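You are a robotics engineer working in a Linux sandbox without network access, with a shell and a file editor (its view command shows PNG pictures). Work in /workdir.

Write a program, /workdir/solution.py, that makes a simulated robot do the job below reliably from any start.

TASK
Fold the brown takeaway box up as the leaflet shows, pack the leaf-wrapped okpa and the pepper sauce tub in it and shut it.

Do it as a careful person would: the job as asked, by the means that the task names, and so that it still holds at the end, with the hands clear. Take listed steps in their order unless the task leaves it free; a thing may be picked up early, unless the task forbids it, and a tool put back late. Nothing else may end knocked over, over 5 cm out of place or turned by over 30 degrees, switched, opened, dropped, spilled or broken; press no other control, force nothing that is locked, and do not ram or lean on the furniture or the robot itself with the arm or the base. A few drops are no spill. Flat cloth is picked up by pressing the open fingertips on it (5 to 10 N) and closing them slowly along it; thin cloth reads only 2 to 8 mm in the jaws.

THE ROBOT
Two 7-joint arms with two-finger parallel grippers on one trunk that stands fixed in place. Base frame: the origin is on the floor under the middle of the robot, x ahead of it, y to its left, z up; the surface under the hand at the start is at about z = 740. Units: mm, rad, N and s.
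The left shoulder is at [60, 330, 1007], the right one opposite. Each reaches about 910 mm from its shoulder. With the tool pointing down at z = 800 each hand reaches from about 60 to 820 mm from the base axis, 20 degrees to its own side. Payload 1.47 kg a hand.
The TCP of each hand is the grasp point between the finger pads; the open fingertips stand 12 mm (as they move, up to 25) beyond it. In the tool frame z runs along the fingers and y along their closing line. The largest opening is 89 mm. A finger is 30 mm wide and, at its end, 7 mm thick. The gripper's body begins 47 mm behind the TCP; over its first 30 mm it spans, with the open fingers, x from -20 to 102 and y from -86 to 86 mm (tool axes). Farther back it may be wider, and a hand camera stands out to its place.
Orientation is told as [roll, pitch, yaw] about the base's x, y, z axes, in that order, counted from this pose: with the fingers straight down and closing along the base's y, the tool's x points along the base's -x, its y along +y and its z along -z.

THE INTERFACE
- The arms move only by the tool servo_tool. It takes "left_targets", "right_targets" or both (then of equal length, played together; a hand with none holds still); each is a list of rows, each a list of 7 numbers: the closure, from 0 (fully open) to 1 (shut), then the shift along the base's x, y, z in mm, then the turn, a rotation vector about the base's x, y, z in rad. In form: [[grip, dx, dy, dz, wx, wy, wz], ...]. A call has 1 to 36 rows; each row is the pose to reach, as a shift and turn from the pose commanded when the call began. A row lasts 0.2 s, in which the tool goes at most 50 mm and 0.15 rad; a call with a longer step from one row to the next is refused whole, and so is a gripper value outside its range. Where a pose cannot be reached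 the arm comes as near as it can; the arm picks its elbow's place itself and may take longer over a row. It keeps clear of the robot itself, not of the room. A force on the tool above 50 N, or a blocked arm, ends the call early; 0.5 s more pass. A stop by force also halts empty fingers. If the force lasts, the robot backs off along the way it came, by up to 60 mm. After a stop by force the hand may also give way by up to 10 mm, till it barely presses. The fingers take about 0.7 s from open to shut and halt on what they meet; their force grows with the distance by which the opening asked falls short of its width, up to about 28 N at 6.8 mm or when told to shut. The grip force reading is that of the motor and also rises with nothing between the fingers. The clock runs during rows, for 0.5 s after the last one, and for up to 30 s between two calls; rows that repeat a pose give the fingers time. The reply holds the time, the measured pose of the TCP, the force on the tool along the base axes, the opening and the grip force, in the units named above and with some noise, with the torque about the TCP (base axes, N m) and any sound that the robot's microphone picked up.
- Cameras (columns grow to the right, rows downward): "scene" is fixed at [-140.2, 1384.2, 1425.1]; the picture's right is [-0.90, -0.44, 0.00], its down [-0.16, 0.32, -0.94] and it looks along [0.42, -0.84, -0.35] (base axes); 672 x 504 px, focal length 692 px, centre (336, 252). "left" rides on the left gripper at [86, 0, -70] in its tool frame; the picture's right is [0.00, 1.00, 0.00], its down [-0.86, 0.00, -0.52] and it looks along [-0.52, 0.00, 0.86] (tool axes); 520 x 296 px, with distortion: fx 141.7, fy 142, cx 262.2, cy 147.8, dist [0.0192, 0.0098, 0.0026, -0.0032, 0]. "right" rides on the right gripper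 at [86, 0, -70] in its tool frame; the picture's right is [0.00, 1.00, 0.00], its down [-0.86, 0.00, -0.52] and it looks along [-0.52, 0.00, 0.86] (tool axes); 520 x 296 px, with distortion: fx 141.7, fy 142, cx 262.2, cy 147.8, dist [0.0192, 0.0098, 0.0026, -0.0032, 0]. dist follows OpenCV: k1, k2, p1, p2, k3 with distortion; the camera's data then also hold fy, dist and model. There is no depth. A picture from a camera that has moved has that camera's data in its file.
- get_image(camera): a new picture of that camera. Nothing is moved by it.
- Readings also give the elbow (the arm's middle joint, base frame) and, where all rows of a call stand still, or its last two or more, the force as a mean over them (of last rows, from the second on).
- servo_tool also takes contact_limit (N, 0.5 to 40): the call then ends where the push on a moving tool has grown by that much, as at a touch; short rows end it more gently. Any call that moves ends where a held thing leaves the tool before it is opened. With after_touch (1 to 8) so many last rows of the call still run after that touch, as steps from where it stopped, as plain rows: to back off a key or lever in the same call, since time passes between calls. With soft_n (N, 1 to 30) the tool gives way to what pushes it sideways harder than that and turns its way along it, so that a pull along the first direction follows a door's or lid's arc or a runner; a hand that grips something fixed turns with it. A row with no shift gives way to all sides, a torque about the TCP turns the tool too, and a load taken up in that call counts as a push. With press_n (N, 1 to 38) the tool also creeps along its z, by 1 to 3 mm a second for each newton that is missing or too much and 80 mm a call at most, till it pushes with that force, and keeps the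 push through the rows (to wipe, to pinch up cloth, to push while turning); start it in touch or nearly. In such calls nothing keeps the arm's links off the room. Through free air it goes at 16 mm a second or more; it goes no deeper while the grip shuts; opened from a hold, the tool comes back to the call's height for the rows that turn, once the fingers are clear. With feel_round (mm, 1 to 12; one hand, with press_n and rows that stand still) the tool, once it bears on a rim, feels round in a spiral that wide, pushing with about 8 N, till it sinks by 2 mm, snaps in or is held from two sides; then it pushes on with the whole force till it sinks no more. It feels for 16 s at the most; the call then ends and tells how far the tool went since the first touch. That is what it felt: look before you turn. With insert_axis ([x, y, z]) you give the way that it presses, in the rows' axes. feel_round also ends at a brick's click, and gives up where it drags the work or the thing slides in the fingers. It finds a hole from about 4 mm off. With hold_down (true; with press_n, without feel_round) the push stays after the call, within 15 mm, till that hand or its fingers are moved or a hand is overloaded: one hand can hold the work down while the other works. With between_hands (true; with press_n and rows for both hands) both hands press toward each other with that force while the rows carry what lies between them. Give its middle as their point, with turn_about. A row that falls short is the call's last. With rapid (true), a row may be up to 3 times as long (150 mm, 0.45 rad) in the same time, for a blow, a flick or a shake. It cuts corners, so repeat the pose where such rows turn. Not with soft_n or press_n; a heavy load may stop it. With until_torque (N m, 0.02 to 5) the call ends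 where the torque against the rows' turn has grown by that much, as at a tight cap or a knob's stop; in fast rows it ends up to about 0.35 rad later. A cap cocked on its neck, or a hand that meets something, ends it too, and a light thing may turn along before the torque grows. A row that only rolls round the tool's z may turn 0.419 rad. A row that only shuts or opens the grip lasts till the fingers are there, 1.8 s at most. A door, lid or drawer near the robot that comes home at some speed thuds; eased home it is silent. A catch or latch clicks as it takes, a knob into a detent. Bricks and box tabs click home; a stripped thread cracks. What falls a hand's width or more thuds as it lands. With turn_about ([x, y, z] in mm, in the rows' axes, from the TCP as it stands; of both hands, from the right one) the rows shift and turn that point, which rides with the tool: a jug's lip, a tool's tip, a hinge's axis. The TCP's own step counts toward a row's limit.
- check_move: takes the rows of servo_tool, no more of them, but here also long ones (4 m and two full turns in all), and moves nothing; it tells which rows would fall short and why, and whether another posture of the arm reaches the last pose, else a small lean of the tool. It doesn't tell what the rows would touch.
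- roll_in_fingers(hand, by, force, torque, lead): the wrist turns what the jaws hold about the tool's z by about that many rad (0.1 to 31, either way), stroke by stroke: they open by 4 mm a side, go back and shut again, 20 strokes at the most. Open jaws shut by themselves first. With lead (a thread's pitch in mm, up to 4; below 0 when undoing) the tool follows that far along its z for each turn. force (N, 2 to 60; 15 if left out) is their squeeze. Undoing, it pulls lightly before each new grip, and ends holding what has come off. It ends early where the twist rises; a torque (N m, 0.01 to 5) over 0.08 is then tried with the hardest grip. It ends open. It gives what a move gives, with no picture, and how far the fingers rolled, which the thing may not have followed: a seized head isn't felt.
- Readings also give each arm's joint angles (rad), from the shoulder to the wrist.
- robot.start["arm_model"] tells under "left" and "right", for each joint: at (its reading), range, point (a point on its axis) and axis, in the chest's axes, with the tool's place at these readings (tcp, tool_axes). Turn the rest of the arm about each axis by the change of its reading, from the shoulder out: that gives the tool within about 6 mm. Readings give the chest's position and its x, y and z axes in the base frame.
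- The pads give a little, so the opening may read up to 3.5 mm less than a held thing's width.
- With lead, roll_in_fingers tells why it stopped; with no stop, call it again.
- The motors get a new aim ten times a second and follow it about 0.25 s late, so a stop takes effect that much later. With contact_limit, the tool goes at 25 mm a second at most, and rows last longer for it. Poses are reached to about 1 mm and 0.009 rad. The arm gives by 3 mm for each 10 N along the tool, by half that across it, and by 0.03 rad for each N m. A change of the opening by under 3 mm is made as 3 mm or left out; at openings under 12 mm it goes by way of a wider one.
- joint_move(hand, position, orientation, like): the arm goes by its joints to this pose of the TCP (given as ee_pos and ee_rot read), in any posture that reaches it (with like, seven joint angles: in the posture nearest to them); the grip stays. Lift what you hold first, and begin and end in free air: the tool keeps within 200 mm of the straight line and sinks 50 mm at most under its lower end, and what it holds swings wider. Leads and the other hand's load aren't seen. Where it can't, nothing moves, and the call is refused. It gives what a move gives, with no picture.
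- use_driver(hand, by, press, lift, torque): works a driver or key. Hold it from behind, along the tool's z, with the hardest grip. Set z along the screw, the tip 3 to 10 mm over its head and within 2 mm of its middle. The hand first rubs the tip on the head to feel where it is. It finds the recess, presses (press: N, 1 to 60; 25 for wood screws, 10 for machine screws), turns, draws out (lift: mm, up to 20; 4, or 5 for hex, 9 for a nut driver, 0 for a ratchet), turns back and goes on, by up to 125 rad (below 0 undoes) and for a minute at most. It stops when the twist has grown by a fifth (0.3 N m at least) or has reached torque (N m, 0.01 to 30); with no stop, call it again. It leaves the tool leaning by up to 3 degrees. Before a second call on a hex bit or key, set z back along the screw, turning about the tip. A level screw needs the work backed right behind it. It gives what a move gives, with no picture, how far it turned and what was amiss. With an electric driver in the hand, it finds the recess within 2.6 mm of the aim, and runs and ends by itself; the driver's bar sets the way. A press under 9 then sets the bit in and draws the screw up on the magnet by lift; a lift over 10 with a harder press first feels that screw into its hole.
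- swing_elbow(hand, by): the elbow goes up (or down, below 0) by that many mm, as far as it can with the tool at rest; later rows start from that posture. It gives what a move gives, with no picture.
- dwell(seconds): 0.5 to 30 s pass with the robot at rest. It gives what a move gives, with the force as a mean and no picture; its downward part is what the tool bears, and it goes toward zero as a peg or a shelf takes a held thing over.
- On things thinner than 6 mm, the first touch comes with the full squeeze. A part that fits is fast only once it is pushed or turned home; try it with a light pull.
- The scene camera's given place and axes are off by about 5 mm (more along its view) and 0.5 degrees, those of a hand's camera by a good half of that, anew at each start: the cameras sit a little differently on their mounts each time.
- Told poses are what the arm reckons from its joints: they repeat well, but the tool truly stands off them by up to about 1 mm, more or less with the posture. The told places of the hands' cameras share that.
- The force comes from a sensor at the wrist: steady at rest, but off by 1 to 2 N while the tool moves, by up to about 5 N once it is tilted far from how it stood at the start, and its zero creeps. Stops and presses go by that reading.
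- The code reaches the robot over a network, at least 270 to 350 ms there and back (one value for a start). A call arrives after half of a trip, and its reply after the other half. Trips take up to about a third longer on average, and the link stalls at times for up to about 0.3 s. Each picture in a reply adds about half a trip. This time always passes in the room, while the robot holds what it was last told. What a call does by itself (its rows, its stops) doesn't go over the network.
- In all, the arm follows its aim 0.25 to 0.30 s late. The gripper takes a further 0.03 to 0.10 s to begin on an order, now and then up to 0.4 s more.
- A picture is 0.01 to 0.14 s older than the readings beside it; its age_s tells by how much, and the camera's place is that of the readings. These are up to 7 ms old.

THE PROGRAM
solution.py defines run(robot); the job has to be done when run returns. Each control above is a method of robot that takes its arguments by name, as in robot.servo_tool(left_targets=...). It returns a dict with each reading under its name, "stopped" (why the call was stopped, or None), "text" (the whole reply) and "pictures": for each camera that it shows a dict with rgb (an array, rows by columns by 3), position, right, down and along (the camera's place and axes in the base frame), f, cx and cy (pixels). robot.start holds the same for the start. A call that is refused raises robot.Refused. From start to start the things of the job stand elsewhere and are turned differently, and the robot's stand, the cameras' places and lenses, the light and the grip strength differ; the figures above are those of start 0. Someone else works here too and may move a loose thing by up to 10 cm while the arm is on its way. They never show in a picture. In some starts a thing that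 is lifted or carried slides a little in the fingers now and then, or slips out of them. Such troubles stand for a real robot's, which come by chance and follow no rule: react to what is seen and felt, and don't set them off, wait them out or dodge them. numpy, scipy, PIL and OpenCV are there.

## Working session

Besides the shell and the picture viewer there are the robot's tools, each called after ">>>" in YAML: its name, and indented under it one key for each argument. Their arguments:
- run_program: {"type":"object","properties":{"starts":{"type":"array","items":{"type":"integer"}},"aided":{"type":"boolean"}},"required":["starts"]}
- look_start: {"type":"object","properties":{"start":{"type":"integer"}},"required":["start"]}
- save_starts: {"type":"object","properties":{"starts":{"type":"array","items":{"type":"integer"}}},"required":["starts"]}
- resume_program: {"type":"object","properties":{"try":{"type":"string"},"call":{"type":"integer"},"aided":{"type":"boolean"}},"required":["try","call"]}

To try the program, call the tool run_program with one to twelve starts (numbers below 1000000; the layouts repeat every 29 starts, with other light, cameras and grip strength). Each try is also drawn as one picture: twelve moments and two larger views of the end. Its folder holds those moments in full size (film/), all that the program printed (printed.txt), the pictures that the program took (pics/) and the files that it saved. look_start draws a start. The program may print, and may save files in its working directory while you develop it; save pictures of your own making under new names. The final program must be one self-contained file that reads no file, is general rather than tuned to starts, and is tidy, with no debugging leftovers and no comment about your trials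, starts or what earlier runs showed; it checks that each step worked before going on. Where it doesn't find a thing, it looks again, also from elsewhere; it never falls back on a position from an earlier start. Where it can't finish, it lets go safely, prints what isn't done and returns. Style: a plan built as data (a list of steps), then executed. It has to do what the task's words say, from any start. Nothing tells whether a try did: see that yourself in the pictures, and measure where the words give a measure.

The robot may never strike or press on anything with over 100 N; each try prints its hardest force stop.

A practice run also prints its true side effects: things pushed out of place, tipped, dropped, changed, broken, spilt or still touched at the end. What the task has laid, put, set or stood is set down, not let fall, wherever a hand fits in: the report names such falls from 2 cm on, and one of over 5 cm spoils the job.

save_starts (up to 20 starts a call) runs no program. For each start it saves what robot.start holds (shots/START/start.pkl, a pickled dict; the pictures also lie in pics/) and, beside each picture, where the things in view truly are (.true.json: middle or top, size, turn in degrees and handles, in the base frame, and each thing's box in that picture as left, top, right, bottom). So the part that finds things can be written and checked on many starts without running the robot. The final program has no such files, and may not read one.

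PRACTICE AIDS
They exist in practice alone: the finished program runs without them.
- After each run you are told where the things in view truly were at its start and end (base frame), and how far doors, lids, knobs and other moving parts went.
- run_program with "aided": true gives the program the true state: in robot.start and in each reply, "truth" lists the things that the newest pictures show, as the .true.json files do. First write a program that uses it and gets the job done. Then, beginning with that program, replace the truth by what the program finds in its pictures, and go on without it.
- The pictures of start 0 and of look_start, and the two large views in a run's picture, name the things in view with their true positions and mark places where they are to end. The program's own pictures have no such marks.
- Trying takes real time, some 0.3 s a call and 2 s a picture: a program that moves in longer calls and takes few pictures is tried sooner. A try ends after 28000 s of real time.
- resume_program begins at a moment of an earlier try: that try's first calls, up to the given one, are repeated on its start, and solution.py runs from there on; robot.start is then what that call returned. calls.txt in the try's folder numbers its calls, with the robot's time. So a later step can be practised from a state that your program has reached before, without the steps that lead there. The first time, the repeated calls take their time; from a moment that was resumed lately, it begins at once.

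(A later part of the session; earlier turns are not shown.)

```bash
cd /workdir && ls && wc -l src/*.py
```

```text
B
L
M
__pycache__
build.py
dev.py
e.py
e_close_ok.py
kin.py
lay.py
lib0.py
mock.py
mock_extra.py
mont.py
pics
rect.py
runs
shots
solution.py
src
start0
steps.py
t.py
t2.py
v
  190 src/p1_geo.py
  222 src/p2_arm.py
  198 src/p3_vis.py
   73 src/p3b_things.py
  168 src/p4_job.py
  284 src/p5_fold.py
   55 src/p7_plan.py
 1190 total
```

```bash
cd /workdir && cat src/p1_geo.py src/p2_arm.py
```

```text
"""Fold the takeaway box as its leaflet shows, pack the okpa and the sauce tub, and shut it.

Lengths are in mm, forces in N and angles in degrees. The box's own axes are u (towards
the lid), v (to its left) and w (up from the table). The job is the list PLAN at the end.
"""
from collections import namedtuple
from itertools import pairwise, product

import cv2
import numpy as np
from scipy.optimize import least_squares
from scipy.spatial import cKDTree
from scipy.spatial.transform import Rotation

X, Y, Z = np.eye(3)
TABLE, OPEN = 740.0, 89.0
HANDS = ('left', 'right')
SIGN = {'left': 1, 'right': -1}
OTHER = {'left': 'right', 'right': 'left'}


class Failed(Exception):
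    """A step did not work."""


# ---------------------------------------------------------------- geometry
# A pose is [x, y, z of the point between the fingertips, yaw, lean in x, lean in y, opening];
# the lean is the way that the top of the hand tilts.

FINGERS_DOWN = np.diag([-1.0, 1.0, -1.0])
LINKAGE = np.linspace(0.9, 0, 91)
LINKAGE_GAP = 2 * (9 + 35.465 * np.cos(LINKAGE) - 42.039 * np.sin(LINKAGE))
LINKAGE_TIP = 35.465 * np.sin(LINKAGE) + 42.039 * np.cos(LINKAGE) - 29.9


def cs(deg):
    return np.array([np.cos(np.radians(deg)), np.sin(np.radians(deg))])


def rot(axis, deg):
    return Rotation.from_rotvec(np.radians(deg) * np.asarray(axis, float)).as_matrix()


def wrap(deg):
    return (deg + 180) % 360 - 180


def tip_length(gap):
    """How far the fingertips stand beyond the TCP at this opening."""
    return np.interp(gap, LINKAGE_GAP, LINKAGE_TIP)


def tool_axes(pose):
    return rot([-pose[5], pose[4], 0], 1) @ rot(Z, pose[3]) @ FINGERS_DOWN


def tcp_of(pose):
    return pose[:3] - tool_axes(pose)[:, 2] * tip_length(pose[6])


def pose_of(tcp, axes, gap):
    up = -axes[:, 2]
    lean = np.degrees(np.arccos(min(up[2], 1))) * up[:2] / max(np.hypot(*up[:2]), 1e-9)
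    flat = rot([lean[1], -lean[0], 0], 1) @ axes @ FINGERS_DOWN
    return np.array([*(tcp - up * tip_length(gap)), np.degrees(np.arctan2(flat[1, 0], flat[0, 0])), *lean, gap])


def shifted(pose, by):
    return pose + np.r_[by, 0, 0, 0, 0]


def drawn_back(pose, by):
    return shifted(pose, -by * tool_axes(pose)[:, 2])


def opened(pose, gap):
    return np.r_[pose[:6], gap]


def resting_on(pose, w):
    """The pose at the height where the lowest corner of the fingertips lies w over the table."""
    axes = tool_axes(pose)
    return shifted(pose, (TABLE + w + abs(axes[2, 0]) * 15 + abs(axes[2, 1]) * (pose[6] / 2 + 2) - pose[2]) * Z)


class Frame:
    """A place on the table: its origin and the heading of its u axis."""

    def __init__(self, x, y, heading):
        self.place = np.array([x, y, heading], float)
        self.origin = np.array([x, y, TABLE])
        self.heading = heading
        self.axes = rot(Z, heading)

    def point(self, local):
        return self.origin + np.asarray(local, float) @ self.axes.T

    def local(self, point):
        return (np.asarray(point, float) - self.origin) @ self.axes

    def pose(self, u, v, w, yaw=0, lean=(0, 0), gap=0):
        return np.array([*self.point([u, v, w]), self.heading + yaw, *(self.axes[:2, :2] @ lean), gap])

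    def change_to(self, other):
        return np.r_[other.place[:2] - self.place[:2], wrap(other.heading - self.heading)]


WORLD = Frame(0, 0, 0)


# ---------------------------------------------------------------- the box
CARD = 3.0
WALL, LID, FLAP, WING = 50.0, 143.2, 42.3, 43.0
END, SIDE = 76.6, 91.5


def mirrored(half):
    return half + [(u, -v) for u, v in half[::-1]]


def blank_panels():
    """name: (parent, a point of its crease, way outward from the crease, outline), as it lies flat."""
    panels = {
        'base': (None, None, None, mirrored([(-END, SIDE), (END, SIDE)])),
        'front wall': ('base', (-END, 0), (-1, 0), mirrored([(-END, 92), (-126.6, 92)])),
        'wall top': ('front wall', (-126.6, 0), (-1, 0), mirrored([(-126.6, 90), (-133.4, 89.5)])),
        'inner wall': ('wall top', (-133.4, 0), (-1, 0), mirrored(
            [(-133.4, 89.5), (-182, 85.5), (-182, 69), (-185, 65), (-185, 35), (-182, 31)])),
        'back wall': ('base', (END, 0), (1, 0), mirrored([(END, 92), (126.5, 92)])),
        'lid': ('back wall', (126.5, 0), (1, 0), mirrored([(126.5, 87), (269.7, 87)])),
        'flap': ('lid', (269.7, 0), (1, 0), mirrored([(269.7, 80), (312, 70)])),
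    }
    for hand, s in SIGN.items():
        for name, parent, crease, outward, outline in (
            ('side', 'base', (0, SIDE), (0, 1), [(-73.2, SIDE), (-73.2, 141.7), (73.2, 141.7), (73.2, SIDE)]),
            ('front ear', f'{hand} side', (-73.2, 0), (-1, 0),
             [(-73.2, 94.5), (-73.2, 140.5), (-113, 140.5), (-132.5, 131), (-132.5, 94.5)]),
            ('back ear', f'{hand} side', (73.2, 0), (1, 0),
             [(73.2, 94.5), (73.2, 140.5), (111, 140.5), (130.5, 131), (130.5, 94.5)]),
            ('wing', 'lid', (0, 87), (0, 1),
             [(133, 87), (135, 95), (141, 104), (150, 112), (163, 121), (180, 130), (248, 130), (262, 87)]),
        ):
            flip = np.array([1, s])
            panels[f'{hand} {name}'] = (parent, crease * flip, outward * flip, outline * flip)
    return panels


PANELS = blank_panels()


def outline_samples():
    """Points along all panels' edges: the panel's number, the point and the edge's direction."""
    rows = []
    for number, (*_, outline) in enumerate(PANELS.values()):
        corners = np.c_[outline, np.zeros(len(outline))]
        for a, b in zip(corners, np.roll(corners, -1, axis=0)):
            length = np.linalg.norm(b - a)
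            count = int(np.ceil(length / 6))
            rows += [(number, a + (b - a) * (k + 0.5) / count, (b - a) / length) for k in range(count)]
    return [np.array(column) for column in zip(*rows)]


EDGE_PANEL, EDGE_POINT, EDGE_WAY = outline_samples()


class Box:
    """Where the box lies and how far each of its creases is folded."""

    def __init__(self, frame, angles=None):
        self.frame = frame
        self.angles = dict.fromkeys(PANELS, 0.0) | (angles or {})

    def with_angles(self, angles):
        return Box(self.frame, self.angles | angles)

    def placed(self, points=EDGE_POINT, panels=EDGE_PANEL):
        """Where points of the flat blank are now."""
        moves = {}
        for name, (parent, crease, outward, _) in PANELS.items():
            if parent is None:
                moves[name] = (self.frame.axes, self.frame.origin)
                continue
            turn = rot([outward[1], -outward[0], 0], self.angles[name])
            pivot = np.r_[crease, CARD / 2]
            axes, origin = moves[parent]
            moves[name] = (axes @ turn, origin + axes @ (pivot - turn @ pivot))
        axes, origins = (np.array(column)[panels] for column in zip(*moves.values()))
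        return np.einsum('nij,nj->ni', axes, points) + origins


# ---------------------------------------------------------------- the arms
SWIVELS = {'left': (30,), 'right': (20, 10, -10, -25)}      # how far the elbows may be swung outward
HAND_LENGTH, REACH, ELBOW_LIMIT = 247.0, (195.0, 690.0), -400.0
PARKED = {'left': WORLD.pose(480, 470, 280, 180), 'right': WORLD.pose(450, -170, 290, -90)}


def hand_balls(tcp, axes, gap):
    """Balls [x, y, z, radius] that cover a hand."""
    tip, half = tip_length(gap), gap / 2
    balls = [(0, 0, -205, 48), (0, 0, -165, 42), (0, 0, -70, 28), (94, 0, -78, 21), (68, 0, -98, 11), (48, 0, -112, 11)]
    for s in (-1, 1):
        balls += [(0, s * 12, -125, 37), (0, s * 24, -97, 33), (0, s * 38, -70, 25), (0, s * (half + 61) / 2, -68, 20),
                  (0, s * (half + 26), tip - 61, 17), (0, s * (half + 9), tip - 38, 16)]
        balls += [(x, s * (half + 5), tip - z, 8) for x in (-8, 8) for z in (8, 20)]
    balls = np.array(balls, float)
    return np.c_[tcp + balls[:, :3] @ axes.T, balls[:, 3]]


def gap_between(first, second):
    distances = np.linalg.norm(first[:, None, :3] - second[:, :3], axis=2)
    return (distances - first[:, 3:] - second[:, 3]).min()


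def gap_to(tree, balls):
    return (tree.query(balls[:, :3])[0] - balls[:, 3]).min()


class Arm:
    """Kinematics and rough shape of one arm."""

    def __init__(self, start, hand):
        model, chest = start['arm_model'][hand], np.array(start['chest position'])
        self.sign, self.swivels = SIGN[hand], SWIVELS[hand]
        self.at, (self.low, self.high) = np.array(model['at']), np.array(model['range']).T
        self.points, self.axes = np.array(model['point']) + chest, np.array(model['axis'], float)
        self.axes /= np.linalg.norm(self.axes, axis=1, keepdims=True)
        self.tcp, self.tool = np.array(model['tcp']) + chest, np.array(model['tool_axes']).T
        self.shoulder = self.points[0]

    def chain(self, joints):
        """The TCP, the tool's axes, and each joint's point and axis."""
        turn, shift, points, axes = np.eye(3), np.zeros(3), [], []
        steps = Rotation.from_rotvec(self.axes * (joints - self.at)[:, None]).as_matrix()
        for point, axis, step in zip(self.points, self.axes, steps):
            points.append(turn @ point + shift)
            axes.append(turn @ axis)
            turn, shift = turn @ step, shift + turn @ (point - step @ point)
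        return turn @ self.tcp + shift, turn @ self.tool, np.array(points), np.array(axes)

    def wrist_from_shoulder(self, pose):
        return tcp_of(pose) - HAND_LENGTH * tool_axes(pose)[:, 2] - self.shoulder

    def solve(self, pose, near=None):
        """Joint angles for the pose with the elbow up and off the wall on the right, or None.

        The shoulder has two ways to point the upper arm. Unless the other is like near, the one is taken
        that stays within its range as the arm stretches.
        """
        for swivel in self.swivels if self.spare_reach(pose) > -15 else ():
            joints = self.solve_swung(pose, swivel)
            if joints is None:
                break
            if self.chain(joints)[2][3, 1] < ELBOW_LIMIT:
                continue
            ways = [(way + np.pi) % (2 * np.pi) - np.pi
                    for way in (joints, joints * [1, -1, 1, 1, 1, 1, 1] + [np.pi, 0, np.pi, 0, 0, 0, 0])]
            ways.sort(key=lambda way: (np.abs(way[[0, 2]]).max() > 2.5, -way[1] * (1 if near is None else near[1])))
            return ways[0] if self.spare_turn(ways[0]) > 0.08 else None
        return None

    def solve_swung(self, pose, swivel):
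        goal, goal_axes, wrist = tcp_of(pose), tool_axes(pose), self.wrist_from_shoulder(pose)
        bearing = np.degrees(np.arctan2(wrist[1], wrist[0]))
        across = rot(wrist / np.linalg.norm(wrist), -self.sign * swivel) @ np.r_[cs(bearing + 90), 0] / 200
        base, roll = -self.sign * np.radians(bearing), self.sign * np.radians(wrap(pose[3] - bearing - 180))
        for twist, tilt in ((0, 0.5), (-0.8, 0.5), (0.8, -0.5), (1.5, -0.5)):
            joints = np.array([base + twist, tilt, -twist, 2, 0, 1.3, roll])
            for _ in range(30):
                tcp, tool, points, axes = self.chain(joints)
                error = np.r_[(goal - tcp) / 200, Rotation.from_matrix(goal_axes @ tool.T).as_rotvec(),
                              (self.shoulder - points[3]) @ across]
                if np.abs(error).max() < 2e-3:
                    if np.cos(joints[4]) > -0.3 and 0 < joints[3] < np.pi and points[3, 2] > self.shoulder[2]:
                        return joints
                    break
                jacobian = np.vstack([np.cross(axes, tcp - points).T / 200, axes.T,
                                      np.cross(axes, points[3] - points) @ across * (np.arange(7) < 3)])
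                change = jacobian.T @ np.linalg.solve(jacobian @ jacobian.T + 1e-3 * np.eye(7), error)
                joints += change * min(1, 0.4 / np.abs(change).max())
        return None

    def spare_turn(self, joints):
        return min((joints - self.low).min(), (self.high - joints).min())

    def spare_reach(self, pose):
        distance = np.linalg.norm(self.wrist_from_shoulder(pose))
        return min(distance - REACH[0], REACH[1] - distance)

    def balls(self, joints, gap):
        tcp, tool, points, _ = self.chain(joints)
        links = ((points[4], tcp - HAND_LENGTH * tool[:, 2], 55, 2), (points[3], points[4], 58, 8),
                 (self.shoulder, points[3], 68, 6), (self.shoulder - 267 * Z, self.shoulder, 68, 5))
        return np.vstack([hand_balls(tcp, tool, gap),
                          *(np.c_[np.linspace(a, b, n), np.full(n, radius)] for a, b, radius, n in links)])


class Rig:
    """Both arms, moved by poses."""

    def __init__(self, robot):
        self.robot, self.reading, self.heard = robot, robot.start, ''
        self.arms = {hand: Arm(robot.start, hand) for hand in HANDS}
        self.aims = {hand: self.pose(hand) for hand in HANDS}
        self.holding = set()

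    def pose(self, hand):
        axes = Rotation.from_euler('xyz', self.reading[f'{hand}_ee_rot']).as_matrix() @ FINGERS_DOWN
        return pose_of(np.array(self.reading[f'{hand}_ee_pos']), axes, self.reading[f'{hand}_finger_gap'])

    def force(self, hand):
        return np.array(self.reading[f'{hand}_ft_force'])

    def joints(self, hand):
        return np.array(self.reading[f'{hand}_joint angles'])

    def balls(self, hand):
        return self.arms[hand].balls(self.joints(hand), self.reading[f'{hand}_finger_gap'])

    def call(self, control, **arguments):
        try:
            self.reading = getattr(self.robot, control)(**arguments)
        except self.robot.Refused as refusal:
            raise Failed(f'{control} was refused: {refusal}') from None
        self.heard += ''.join(line for line in self.reading['text'].splitlines() if line.startswith('heard'))
        return self.reading['stopped'] or ''

    def dwell(self, seconds):
        self.call('dwell', seconds=seconds)

    def settle(self, hand):
        """Take the hand's measured pose as the one commanded."""
        pose, gap = self.pose(hand), self.aims[hand][6]
        self.aims[hand] = opened(drawn_back(pose, tip_length(pose[6]) - tip_length(gap)), gap)

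    def rows(self, paths, step, turn):
        """The paths of one or both hands, cut into the same number of short rows."""
        rows = {hand: [self.aims[hand]] for hand in paths}
        for k in range(max(map(len, paths.values()))):
            changes = {hand: path[min(k, len(path) - 1)] - rows[hand][-1] for hand, path in paths.items()}
            for change in changes.values():
                change[3] = wrap(change[3])
            count = max(max(1, np.linalg.norm(c[:3]) / step, np.linalg.norm(c[3:6]) / turn) for c in changes.values())
            for hand, change in changes.items():
                rows[hand] += list(np.linspace(rows[hand][-1], rows[hand][-1] + change, int(np.ceil(count)) + 1)[1:])
        return {hand: path[1:] for hand, path in rows.items()}

    def go(self, paths, step=40, turn=7, wait=0, **options):
        """Move hands through poses. Gives True where a contact_limit ended the move."""
        rows = self.rows({hand: np.atleast_2d(path) for hand, path in paths.items()}, step, turn)
        rows = {hand: path + path[-1:] * wait for hand, path in rows.items()}
        while any(rows.values()):
            targets = {}
            for hand, path in rows.items():
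                tcp, axes = tcp_of(self.aims[hand]), tool_axes(self.aims[hand])
                targets[f'{hand}_targets'] = [
                    np.r_[np.clip(1 - pose[6] / OPEN, 0, 1), tcp_of(pose) - tcp,
                          Rotation.from_matrix(tool_axes(pose) @ axes.T).as_rotvec()].tolist() for pose in path[:36]]
            stop = self.call('servo_tool', **targets, **options)
            played = int(stop.split('row ')[1].split()[0]) if 'held thing' in stop else 36
            for hand, path in rows.items():
                self.aims[hand], rows[hand] = path[:played][-1], path[played:]
                if stop or 'press_n' in options:
                    self.settle(hand)
            if 'held thing' in stop:
                if any(rows.values()):
                    rows = self.rows(rows, step + 1, turn + 0.5)
            elif stop and 'contact_limit' in options:
                return True
            elif stop or 'out of reach' in self.reading['text']:
                raise Failed(stop or 'a pose is out of reach')
        return False

    def grip(self, hand, *gaps):
        self.go({hand: [opened(self.aims[hand], gap) for gap in gaps]}, wait=4)

    def hold_down(self, hand, pose, force):
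        """Press the shut fingertips on the card at this pose and leave them pressing."""
        pressing = dict(press_n=force, hold_down=True, insert_axis=[0, 0, -1])
        unloaded = self.force(hand)
        self.holding.add(hand)
        self.go({hand: [shifted(pose, 15 * Z), shifted(pose, 2 * Z)]}, wait=2)
        self.go({hand: self.aims[hand]}, wait=10, **pressing)
        drag = (self.force(hand) - unloaded) * [1, 1, 0]
        self.go({hand: shifted(self.aims[hand], drag / 3)}, step=2, wait=4, **pressing)
        if (self.force(hand) - unloaded)[2] < force / 2 or self.pose(hand)[2] > pose[2] + 4:
            raise Failed(f'the {hand} hand does not hold the card down')

    def withdraw(self, hand, height=130):
        """Draw the hand back along its fingers, and then up to this height over the table."""
        clear = drawn_back(self.aims[hand], 45)
        self.go({hand: [clear, shifted(clear, max(0, TABLE + height - clear[2]) * Z)]}, wait=2)
        self.holding.discard(hand)
        self.settle(hand)

    def swing(self, hand, goal, splits=2):
        """Move the arm by its joints; a swing that is refused is made in halves."""
        tcp, axes = self.arms[hand].chain(goal)[:2]
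        orientation = Rotation.from_matrix(axes @ FINGERS_DOWN).as_euler('xyz')
        try:
            stop = self.call('joint_move', hand=hand, position=tcp.tolist(), orientation=orientation.tolist(),
                             like=goal.tolist())
        except Failed:
            if not splits:
                raise
            self.swing(hand, (self.joints(hand) + goal) / 2, splits - 1)
            self.swing(hand, goal, splits - 1)
            return
        self.settle(hand)
        if stop:
            raise Failed(stop)
```

```bash
cd /workdir && cat src/p3_vis.py src/p3b_things.py
```

```text
# ---------------------------------------------------------------- seeing
CARD_TINT = 0.22                        # how much browner than the table the card looks
CELL, MAP_CORNER, MAP_SHAPE = 4.0, np.array([100.0, -560.0]), (230, 350)


def sample(image, pixels):
    pixels = np.asarray(pixels, np.float32)
    return cv2.remap(image, pixels[..., 0], pixels[..., 1], cv2.INTER_LINEAR, borderValue=0)


class View:
    """One picture of a hand's camera. mount is the camera's true shift and turn on its hand."""

    def __init__(self, picture, hand, mount, arm_balls):
        self.hand, self.mount = hand, mount
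        self.told_place = np.asarray(picture['position'], float)
        self.told_axes = np.array([picture[key] for key in ('right', 'down', 'along')], float)
        self.focal = np.array([picture['f'], picture.get('fy', picture['f'])])
        self.centre = np.array([picture['cx'], picture['cy']]) - 0.5
        self.dist = np.asarray(picture.get('dist', np.zeros(5)), float)
        rgb = cv2.GaussianBlur(picture['rgb'].astype(np.float32), (0, 0), 0.6) + 1
        self.light = rgb.mean(axis=2)
        self.valid = self.unblocked(arm_balls).astype(np.float32)
        grey = (self.valid > 0) & (np.abs(rgb[..., 0] - rgb[..., 2]) < 0.2 * self.light)
        if grey.any():
            rgb /= np.median(rgb[grey] / self.light[grey, None], axis=0)
        red, green, blue = np.moveaxis(rgb, 2, 0)
        self.brown = red - blue
        self.tint = (red - blue) / (red + blue)
        self.redness = (red - green) / (red + green)
        self.card = (self.tint > CARD_TINT / 2) & (self.redness > 0.02)

    def unblocked(self, balls):
        """The pixels that show neither the camera's own hand nor the other arm."""
        rows, columns = self.light.shape
        blocked = self.light < 0.3 * np.median(self.light[:rows // 2])
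        blocked = cv2.morphologyEx(blocked.astype(np.uint8), cv2.MORPH_OPEN, np.ones((3, 3)))
        blocked[int(0.78 * rows):] = 1
        rays = self.rays(np.mgrid[:rows:4, :columns:4][::-1].reshape(2, -1).T + 1.5)
        offsets = balls[:, :3] - self.camera()[0]
        along = rays @ offsets.T
        hit = ((along > 0) & ((offsets ** 2).sum(axis=1) - along ** 2 < (balls[:, 3] + 6) ** 2)).any(axis=1)
        blocked |= cv2.resize(hit.reshape(-1, len(range(0, columns, 4))).astype(np.uint8), (columns, rows))
        return cv2.dilate(blocked, np.ones((7, 7))) == 0

    def camera(self, mount=None):
        mount = self.mount if mount is None else mount
        return self.told_place + mount[:3] @ self.told_axes, rot(mount[3:], 1) @ self.told_axes

    def project(self, points, mount=None):
        place, axes = self.camera(mount)
        local = (points - place) @ axes.T
        depth = np.maximum(local[..., 2], np.hypot(local[..., 0], local[..., 1]) / 2.4 + 1e-6)
        x, y = local[..., 0] / depth, local[..., 1] / depth
        k1, k2, p1, p2, k3 = self.dist
        r = x * x + y * y
        gain = 1 + r * (k1 + r * (k2 + r * k3))
        bent = [x * gain + 2 * p1 * x * y + p2 * (r + 2 * x * x), y * gain + p1 * (r + 2 * y * y) + 2 * p2 * x * y]
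        return np.stack(bent, axis=-1) * self.focal + self.centre

    def rays(self, pixels):
        flat = cv2.undistortPoints(((pixels - self.centre) / self.focal)[:, None], np.eye(3), self.dist)[:, 0]
        rays = np.c_[flat, np.ones(len(flat))] @ self.camera()[1]
        return rays / np.linalg.norm(rays, axis=1, keepdims=True)

    def on_plane(self, pixels, z):
        place, rays = self.camera()[0], self.rays(np.asarray(pixels, float))
        return place + rays * ((z - place[2]) / np.minimum(rays[:, 2:], -0.05))

    def from_above(self, image, z=TABLE):
        """The image's unblocked part laid on the map of the table."""
        cells = np.moveaxis(np.indices(MAP_SHAPE), 0, -1) * CELL + MAP_CORNER
        pixels = self.project(np.dstack([cells, np.full(MAP_SHAPE, z)]))
        return sample(image.astype(np.float32) * self.valid, pixels)

    def silhouette(self, box):
        mask = np.zeros(self.light.shape, np.uint8)
        for w in (0, CARD):
            pixels = np.round(self.project(box.placed(EDGE_POINT + w * Z)) * 8).astype(np.int32)
            for number in range(len(PANELS)):
                cv2.fillPoly(mask, [pixels[EDGE_PANEL == number]], 1, shift=3)
        return mask.astype(np.float32)

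    def agreement(self, box):
        """Card-coloured less other pixels inside the box's silhouette."""
        return float((self.silhouette(box) * self.valid * (2 * self.card - 1)).sum())

    def outline(self, box, reach):
        """Seek the card's edge within reach pixels of the box's silhouette.

        Gives the points of the blank that were found, their panels, their pixels, the outward
        normals there, and how many points were in view.
        """
        low, high = (self.project(box.placed(EDGE_POINT + w * Z)) for w in (0, CARD))
        way = self.project(box.placed(EDGE_POINT + EDGE_WAY)) - low
        normal = way[:, ::-1] * [1, -1] / np.maximum(np.linalg.norm(way, axis=1, keepdims=True), 1e-6)
        points = np.r_[EDGE_POINT, EDGE_POINT]
        panels, normal = np.r_[EDGE_PANEL, EDGE_PANEL], np.r_[normal, -normal]
        low, high = np.r_[low, low], np.r_[high, high]
        upper = ((high - low) * normal).sum(axis=1) > 0
        points, pixels = points + np.outer(upper, CARD * Z), np.where(upper[:, None], high, low)

        def across(image, steps):
            return sample(image, pixels[:, None] + np.asarray(steps)[:, None] * normal[:, None])

        mask = across(self.silhouette(box), [-5, -3, -1, 2, 3, 5])
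        clear = across(self.valid, [-4, -2, 0, 2, 4]).min(axis=1) > 0.99
        in_view = clear & (mask[:, :3].min(axis=1) > 0.9) & (mask[:, 3:].max(axis=1) < 0.1)
        steps = np.arange(-reach - 4, reach + 4.1, 0.5)
        brown, tint, valid = (np.lib.stride_tricks.sliding_window_view(across(image, steps), 17, axis=1)
                              for image in (self.brown, self.tint, self.valid))
        inside, outside = tint[..., :4].mean(axis=2), tint[..., -4:].mean(axis=2)
        good = (inside > 0.6 * CARD_TINT) & (np.abs(outside) < 0.4 * CARD_TINT) & (valid.min(axis=2) > 0.99)
        drop = (brown[..., 4:8].sum(axis=2) - brown[..., 9:13].sum(axis=2)) * good
        best, rows = drop.argmax(axis=1), np.arange(len(pixels))
        profile = brown[rows, best]
        floor, ceiling = profile[:, -4:].mean(axis=1), profile[:, :4].mean(axis=1)
        share = np.clip((profile[:, 4:13] - floor[:, None]) / np.maximum(ceiling - floor, 1)[:, None], 0, 1)
        offset = steps[best + 8] + (share.sum(axis=1) - 4.5) / 2
        keep = in_view & (drop[rows, best] > 0)
        return points[keep], panels[keep], (pixels + offset[:, None] * normal)[keep], normal[keep], in_view.sum()


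def best_place(evidence, points, weights, headings, near=None):
    """The frame in which the weighted points collect most evidence on the map, and their score."""
    best = (-np.inf, None)
    half = int(np.linalg.norm(points, axis=1).max() / CELL) + 2
    for heading in headings:
        kernel = np.zeros((2 * half + 1, 2 * half + 1), np.float32)
        cells = np.round(points @ rot(Z, heading)[:2, :2].T / CELL).astype(int) + half
        np.add.at(kernel, tuple(cells.T), weights)
        field = evidence(heading) if callable(evidence) else evidence
        score = cv2.filter2D(field, -1, kernel, borderType=cv2.BORDER_CONSTANT)
        if near is not None:
            score[np.hypot(*(np.indices(MAP_SHAPE) * CELL + (MAP_CORNER - near[:2])[:, None, None])) > 150] = -np.inf
        if score.max() > best[0]:
            cell = np.unravel_index(score.argmax(), MAP_SHAPE)
            best = (score.max(), Frame(*(MAP_CORNER + CELL * np.array(cell)), heading))
    return best[1], best[0]


def patch_with_ring(mask, ring):
    """Map cells of a shape (weight 1) and of a ring round it (weight -1)."""
    around = cv2.dilate(mask, cv2.getStructuringElement(cv2.MORPH_ELLIPSE, (2 * ring + 1, 2 * ring + 1)))
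    cells = np.argwhere(around)
    return cells, np.where(mask[tuple(cells.T)] > 0, 1.0, -1.0)


def search_box(views, box, anywhere=False):
    """Rough place of the box, folded as it is known to be."""
    shape = np.zeros((250, 250), np.uint8)
    points, eye = box.placed(), views[0].camera()[0]
    points = eye + (points - eye) * (eye[2] - TABLE) / np.maximum(eye[2] - points[:, 2:], 60)
    cells = np.round(box.frame.local(points)[:, 1::-1] / CELL + 125).astype(np.int32)
    for number in range(len(PANELS)):
        cv2.fillPoly(shape, [cells[EDGE_PANEL == number]], 1)
    cells, weights = patch_with_ring(shape, 7)
    evidence = sum(view.from_above(np.where(view.card, 1 * (view.tint < 1.4 * CARD_TINT), -1)) for view in views)
    headings = range(-180, 180, 3) if anywhere else box.frame.heading + np.arange(-39, 40, 3)
    frame, _ = best_place(evidence, (cells - 125) * CELL, weights, headings, None if anywhere else box.frame.origin)
    return Box(frame, box.angles)


def fit_box(views, box, slack=None, calibrate=False):
    """Fit the box's outline to the views.

    slack tells by how many degrees creases may differ from what box says. With calibrate the
    cameras' mounts are fitted too. Gives the box, the share of its outline that fits in each
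    view, and how uncertain its place and those creases remain.
    """
    slack = slack or {}
    mounts = {view.hand: view.mount for view in views} if calibrate else {}
    spread = np.r_[100, 100, 30, list(slack.values()), np.tile([3, 3, 3, 0.3, 0.3, 0.3], len(mounts))]
    start = np.r_[box.frame.place, [box.angles[name] for name in slack], *mounts.values()]
    prior = np.r_[start[:3 + len(slack)], np.zeros(6 * len(mounts))]

    def unpack(p):
        fitted = Box(Frame(*p[:3]), box.angles | dict(zip(slack, p[3:])))
        return fitted, dict(zip(mounts, p[3 + len(slack):].reshape(-1, 6)))

    def misses(p):
        fitted, trial = unpack(p)
        return [((view.project(fitted.placed(points, panels), trial.get(view.hand)) - pixels) * normals).sum(axis=1)
                for view, (points, panels, pixels, normals, _) in zip(views, found)]

    p = start
    for reach in (12, 7, 4, 2.5, 2.5):
        found = [view.outline(unpack(p)[0], reach) for view in views]
        fit = least_squares(lambda p: np.r_[*misses(p), (p - prior) / spread], p, loss='cauchy',
                            f_scale=reach / 4, x_scale='jac', max_nfev=6)
        p = fit.x
        for hand, mount in unpack(p)[1].items():
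            mounts[hand][:] = mount
    shares = [(np.abs(miss) < 1.3).sum() / max(seen[4], 40) for miss, seen in zip(misses(p), found)]
    doubt = np.sqrt(np.diag(np.linalg.inv(fit.jac.T @ fit.jac + np.diag(spread ** -2.0))))
    return unpack(p)[0], shares, dict(zip(slack, doubt[3:])) | {'place': np.hypot(*doubt[:2])}


BOARD_TOP = 9.0
OKPA, TUB = 'okpa', 'sauce tub'
FOOD_WIDTH, FOOD_HEIGHT, OKPA_LENGTH = 53.0, 31.0, 115.0


def grid(first, second):
    return np.array(list(product(first, second)), float)


def find_board(views, box):
    """The serving board: a brown square on the right, beside the box."""
    taken = np.zeros(MAP_SHAPE, np.uint8)
    cv2.fillPoly(taken, [cv2.convexHull(((box.placed()[:, :2] - MAP_CORNER)[:, ::-1] / CELL).astype(np.int32))], 1)
    taken[:, int((200 - MAP_CORNER[1]) / CELL):] = 1
    brown, seen = (sum(view.from_above(image(view), TABLE + BOARD_TOP) for view in views) for image in (
        lambda view: np.where(view.tint > CARD_TINT / 2, 1, -1), lambda view: view.valid))
    shape = np.zeros((70, 70), np.uint8)
    shape[14:57, 13:58] = 1
    cells, weights = patch_with_ring(shape, 7)
    frame, score = best_place(brown / np.maximum(seen, 1) * (1 - taken), (cells - 35) * CELL, weights, range(0, 90, 3))
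    return frame if score > 1000 else None


def find_leaflet(views):
    """The middle of the leaflet's lower edge: a long step from the table to white paper."""
    slopes = np.zeros((2, *MAP_SHAPE), np.float32)
    for view in views:
        grey = np.abs(view.tint) < 0.45 * CARD_TINT
        seen = cv2.erode(view.from_above(grey), np.ones((3, 3))) > 0.99
        light = np.log(cv2.GaussianBlur(view.from_above(view.light), (0, 0), 1) + 1)
        slopes += np.array(np.gradient(light)) * seen / (np.hypot(*np.gradient(light)) + 0.03)
    along = np.arange(-330, 331, CELL)
    weights = np.where(np.abs(along) <= 210, 1, -1.7)
    frame, score = best_place(lambda heading: np.tensordot(cs(heading), slopes, 1).astype(np.float32),
                              np.c_[0 * along, along], weights, range(-45, 46))
    return frame if score > 40 else None


def find_food(view, name, floor):
    """Frames in which this picture may show the okpa or the tub, lying on a floor this high."""
    if name == OKPA:
        mask, height = (view.tint > 0.2) & (view.redness < -0.01), 0.6 * FOOD_HEIGHT
    else:
        around = cv2.medianBlur(np.clip(view.light, 0, 255).astype(np.uint8), 151)
        mask, height = (np.abs(view.tint) < 0.13) & (view.light > 1.15 * around), FOOD_HEIGHT
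    mask = cv2.morphologyEx((mask * view.valid).astype(np.uint8), cv2.MORPH_CLOSE, np.ones((7, 7)))
    found = []
    for contour in cv2.findContours(mask, cv2.RETR_EXTERNAL, cv2.CHAIN_APPROX_NONE)[0]:
        if cv2.contourArea(contour) < 100:
            continue
        rim = view.on_plane(contour[:, 0], TABLE + floor + height)[:, :2].astype(np.float32)
        centre, size, heading = cv2.minAreaRect(rim)
        length = OKPA_LENGTH if name == OKPA else FOOD_WIDTH
        misfit = max(abs(max(size) / length - 1), abs(min(size) / FOOD_WIDTH - 1))
        if misfit < 0.35 and cv2.contourArea(rim) > 0.65 * size[0] * size[1]:
            found.append((misfit, Frame(*centre, heading + 90 * (size[1] > size[0]))))
    return min(found, key=lambda pair: pair[0])[1] if found else None


def obstacle_points(views, board, leaflet):
    """Points on the board with its food, on the leaflet with its stand, and on the yellow cloth."""
    top = grid(np.linspace(-90, 90, 19), np.linspace(-90, 90, 19))
    sheet = grid(np.linspace(0, 1, 30), np.linspace(-210, 210, 43))
    cloth = sum(view.from_above((view.tint > 0.55) & (view.redness > 0.04) & (view.redness < 0.25)) for view in views)
    cloth = cv2.morphologyEx((cloth > 0.5).astype(np.uint8), cv2.MORPH_OPEN, np.ones((7, 7)))
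    cloth = np.argwhere(cloth[::4, ::4]) * 4 * CELL + MAP_CORNER
    return np.vstack([
        board.point(np.c_[top, np.where(np.abs(top).max(axis=1) < 75, BOARD_TOP + FOOD_HEIGHT, BOARD_TOP)]),
        leaflet.point(sheet[:, [0, 1, 0]] * [153, 1, 265]),
        leaflet.point(sheet[:, [0, 1, 0]] * [195, 1, 0]),
        *(np.c_[cloth, np.full(len(cloth), TABLE + w)] for w in (0, 30, 60, 90))])
```

```bash
cd /workdir && cat src/p4_job.py src/p7_plan.py
```

```text
# ---------------------------------------------------------------- the workplace
ROOMY = 15.0                            # clearance beyond which one way is as good as another


class Job:
    """The robot, and what it knows of the box and of the things round it."""

    def __init__(self, robot):
        self.rig = Rig(robot)
        self.mounts = {hand: np.zeros(6) for hand in HANDS}
        self.box = self.board = None
        self.room = cKDTree([[2000, 0, 0]])
        self.packed = {}

    # ---- moving through free air

    def clearance(self, poses, floor=-np.inf):
        """The least spare reach and room of hands at these pairs of poses; it stops at floor."""
        least = ROOMY
        for pair in poses:
            shapes = []
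            for hand, pose in pair.items():
                arm = self.rig.arms[hand]
                joints = arm.solve(pose)
                if joints is None:
                    return -np.inf
                shapes.append(arm.balls(joints, pose[6]))
                least = min(least, arm.spare_reach(pose), 70 * arm.spare_turn(joints), gap_to(self.room, shapes[-1]))
            if len(shapes) == 2:
                least = min(least, gap_between(*shapes))
            if least <= floor:
                break
        return least

    def is_free(self, hand, stops):
        """Whether the arm can swing through these joint angles."""
        other, opening = self.rig.balls(OTHER[hand]), self.rig.aims[hand][6]
        card = cKDTree(self.box.placed()) if self.box else self.room
        gaps = []
        for first, second in pairwise([self.rig.joints(hand), *stops]):
            for joints in np.linspace(first, second, int(np.abs(second - first).max() / 0.1) + 2):
                balls = self.rig.arms[hand].balls(joints, opening)
                gaps.append([gap_between(balls, other), gap_to(self.room, balls), gap_to(card, balls),
                             (balls[:-5, 2] - balls[:-5, 3]).min() - TABLE])
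        return (np.min(gaps, axis=0) > 0.6 * np.min([gaps[0], gaps[-1], [40] * 4], axis=0) - 1).all()

    def routes(self, hand, pose):
        """Lists of joint angles that lead to the pose: straight, then over the top."""
        arm, joints = self.rig.arms[hand], self.rig.joints(hand)
        goal = arm.solve(pose)
        if goal is None:
            return []
        up, down = (arm.solve(shifted(end, max(0, TABLE + 260 - end[2]) * Z), near)
                    for end, near in ((self.rig.pose(hand), joints), (pose, goal)))
        routes = ([], [up], [down], [up, down], [up, arm.solve(PARKED[hand]), down])
        return [[*vias, goal] for vias in routes if all(via is not None for via in vias)]

    def travel(self, hand, pose):
        self.make_room(hand, [pose])
        for attempt in range(2):
            for stops in self.routes(hand, pose):
                if self.is_free(hand, stops):
                    for stop in stops:
                        self.rig.swing(hand, stop)
                    if abs(self.rig.aims[hand][6] - pose[6]) > 3:
                        self.rig.go({hand: pose}, wait=3)
                    return
            if attempt == 0 and OTHER[hand] not in self.rig.holding and pose is not PARKED[hand]:
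                self.park(OTHER[hand])
        raise Failed(f'there is no free way for the {hand} arm')

    def park(self, hand):
        if np.linalg.norm(self.rig.aims[hand][:3] - PARKED[hand][:3]) > 30:
            self.travel(hand, PARKED[hand])

    def make_room(self, hand, poses):
        """Park the other arm if it is idle and near to where this one is going."""
        other, arm = OTHER[hand], self.rig.arms[hand]
        if other in self.rig.holding or poses[0] is PARKED[hand]:
            return
        for pose in poses:
            joints = arm.solve(pose)
            if joints is not None and gap_between(arm.balls(joints, pose[6]), self.rig.balls(other)) < ROOMY:
                self.park(other)

    def let_go(self):
        """Open whatever pinches the box and take both hands off it."""
        for hand in sorted(HANDS, key=lambda hand: hand in self.rig.holding):
            self.rig.settle(hand)
            if self.rig.reading[f'{hand}_finger_force'] > 3 and self.rig.pose(hand)[6] > 1.5:
                self.rig.grip(hand, min(OPEN, self.rig.pose(hand)[6] + 14))
            if hand in self.rig.holding or self.rig.aims[hand][2] < TABLE + 150:
                self.rig.withdraw(hand, 170)

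    # ---- looking

    def view(self, hand):
        picture = self.rig.robot.get_image(camera=hand)['pictures'][hand]
        return View(picture, hand, self.mounts[hand], self.rig.balls(OTHER[hand]))

    def fit(self, views, unknown=()):
        """Measure the box's place, and the unknown creases whatever their angle, in these views."""
        box = self.box
        for attempt in range(3):
            for name in unknown:
                box = max((box.with_angles({name: angle}) for angle in range(0, 125, 5)),
                          key=lambda trial: sum(view.agreement(trial) for view in views))
            slack = {name: 8 if name in unknown else 2 for name, angle in box.angles.items() if angle}
            box, shares, doubt = fit_box(views, box, slack)
            if np.mean(shares) > 0.75 and doubt['place'] < 1.5:
                self.box = box
                return
            box = search_box(views, box if attempt == 0 else self.box, anywhere=attempt > 0)
        raise Failed('the box is not where it should be')

    def look(self, *hands):
        self.fit([self.view(hand) for hand in hands])

    def outlook(self, hand, yaw, u=0, w=170):
        """A pose from which the hand's camera looks down on the box, or as near to it as it gets."""
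        for nearer in range(0, 300, 25):
            pose = self.box.frame.pose(*np.array([u, 0]) + 15 * cs(yaw), w, yaw, gap=OPEN)
            way = (self.rig.arms[hand].shoulder - pose[:3]) * [1, 1, 0]
            pose = shifted(pose, nearer * way / np.linalg.norm(way))
            if self.clearance([{hand: pose}]) >= ROOMY:
                return pose
        return None

    def views_from(self, hand, yaws, count, u=0, w=170):
        poses = [pose for pose in (self.outlook(hand, yaw, u, w) for yaw in yaws) if pose is not None]
        if not poses:
            raise Failed(f'the {hand} camera cannot get over the box')
        views = []
        for pose in poses[:count]:
            if gap_between(np.array([[*pose[:3], 120]]), self.rig.balls(OTHER[hand])) < 0:
                self.park(OTHER[hand])
            self.travel(hand, pose)
            views.append(self.view(hand))
        return views

    def inspect(self, unknown=(), u=0):
        self.fit(self.views_from('left', (180, 0, 90, -90), 1, u), unknown)

    def overview(self):
        """Pictures of the whole table from high up."""
        views = []
        for hand, x, y, yaw in (('right', 380, -150, 0), ('right', 420, -100, -90),
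                                ('left', 400, 260, 5), ('left', 430, 440, 30)):
            self.travel(hand, WORLD.pose(x, y, 280, yaw, gap=OPEN))
            views.append(self.view(hand))
        return views

    def survey(self):
        """Find the blank and the things round it, and learn how the cameras sit on the hands."""
        views = self.overview()
        self.box = fit_box(views, search_box(views, Box(WORLD), anywhere=True))[0]
        self.board, leaflet = find_board(views, self.box), find_leaflet(views)
        if self.board is None or leaflet is None:
            raise Failed('the board or the leaflet is not to be seen')
        self.room = cKDTree(obstacle_points(views, self.board, leaflet))
        for hand in ('right', 'left'):
            views = self.views_from(hand, SIGN[hand] * np.array([0, 90, 180, 270, 45, 135]), 3, 20, 130)
            self.box, shares, _ = fit_box(views, search_box(views[-1:], self.box), calibrate=True)
            if min(shares) < 0.75:
                self.mounts[hand][:] = 0
                raise Failed('the blank does not lie still')


# ---------------------------------------------------------------- the plan
Step = namedtuple('Step', 'title ways station done')


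def folded(low, *names):
    return lambda job: all(job.box.angles[name] > low for name in names)


PLAN = [
    Step('raise the first side', side_folds, None,
         lambda job: max(job.box.angles['left side'], job.box.angles['right side']) > 75),
    Step('raise the second side', side_folds, (430, 215, 0), folded(75, 'left side', 'right side')),
    Step('turn the right ears in', lambda job: [FoldEars('right')], (430, 215, 0),
         folded(65, 'right front ear', 'right back ear')),
    Step('turn the left ears in', lambda job: [FoldEars('left')], (430, 215, 0),
         folded(65, 'left front ear', 'left back ear')),
    Step('raise the front wall and lock it', lambda job: [RollFront()], (485, 205, 10), folded(80, 'wall top')),
]


def stations(job, station):
    """Places for the box, the best first: where it lies if that is near the station, then round the station."""
    if station is None:
        return [job.box.frame]
    offsets = sorted(product(range(-60, 101, 20), range(-80, 121, 20), range(-30, 31, 10)),
                     key=lambda offset: np.linalg.norm(np.multiply(offset, [1, 1, 2.5])))
    frames = [Frame(*np.add(station, offset)) for offset in offsets]
    near = np.linalg.norm(job.box.frame.change_to(frames[0]) * [1, 1, 2.5]) < 60
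    return [job.box.frame] * int(near) + frames


def do(job, step):
    ways = list(step.ways(job))

    def clearance(choice, floor):
        frame, way = choice
        least = ROOMY if frame is job.box.frame else job.room.query(Box(frame, job.box.angles).placed())[0].min() - 5
        return min(least, job.clearance(way.poses(frame), floor)) if least > floor else least

    frame, way = best_of(product(stations(job, step.station), ways), clearance)
    for _ in range(3):
        if np.linalg.norm(job.box.frame.change_to(frame) * [1, 1, 2.5]) < 12:
            break
        slide_box(job, frame)
    way.run(job)


def run(robot):
    job = Job(robot)
    job.survey()
    for step in PLAN:
        do(job, step)
        if not step.done(job):
            print('not done', step.title)
            return
```

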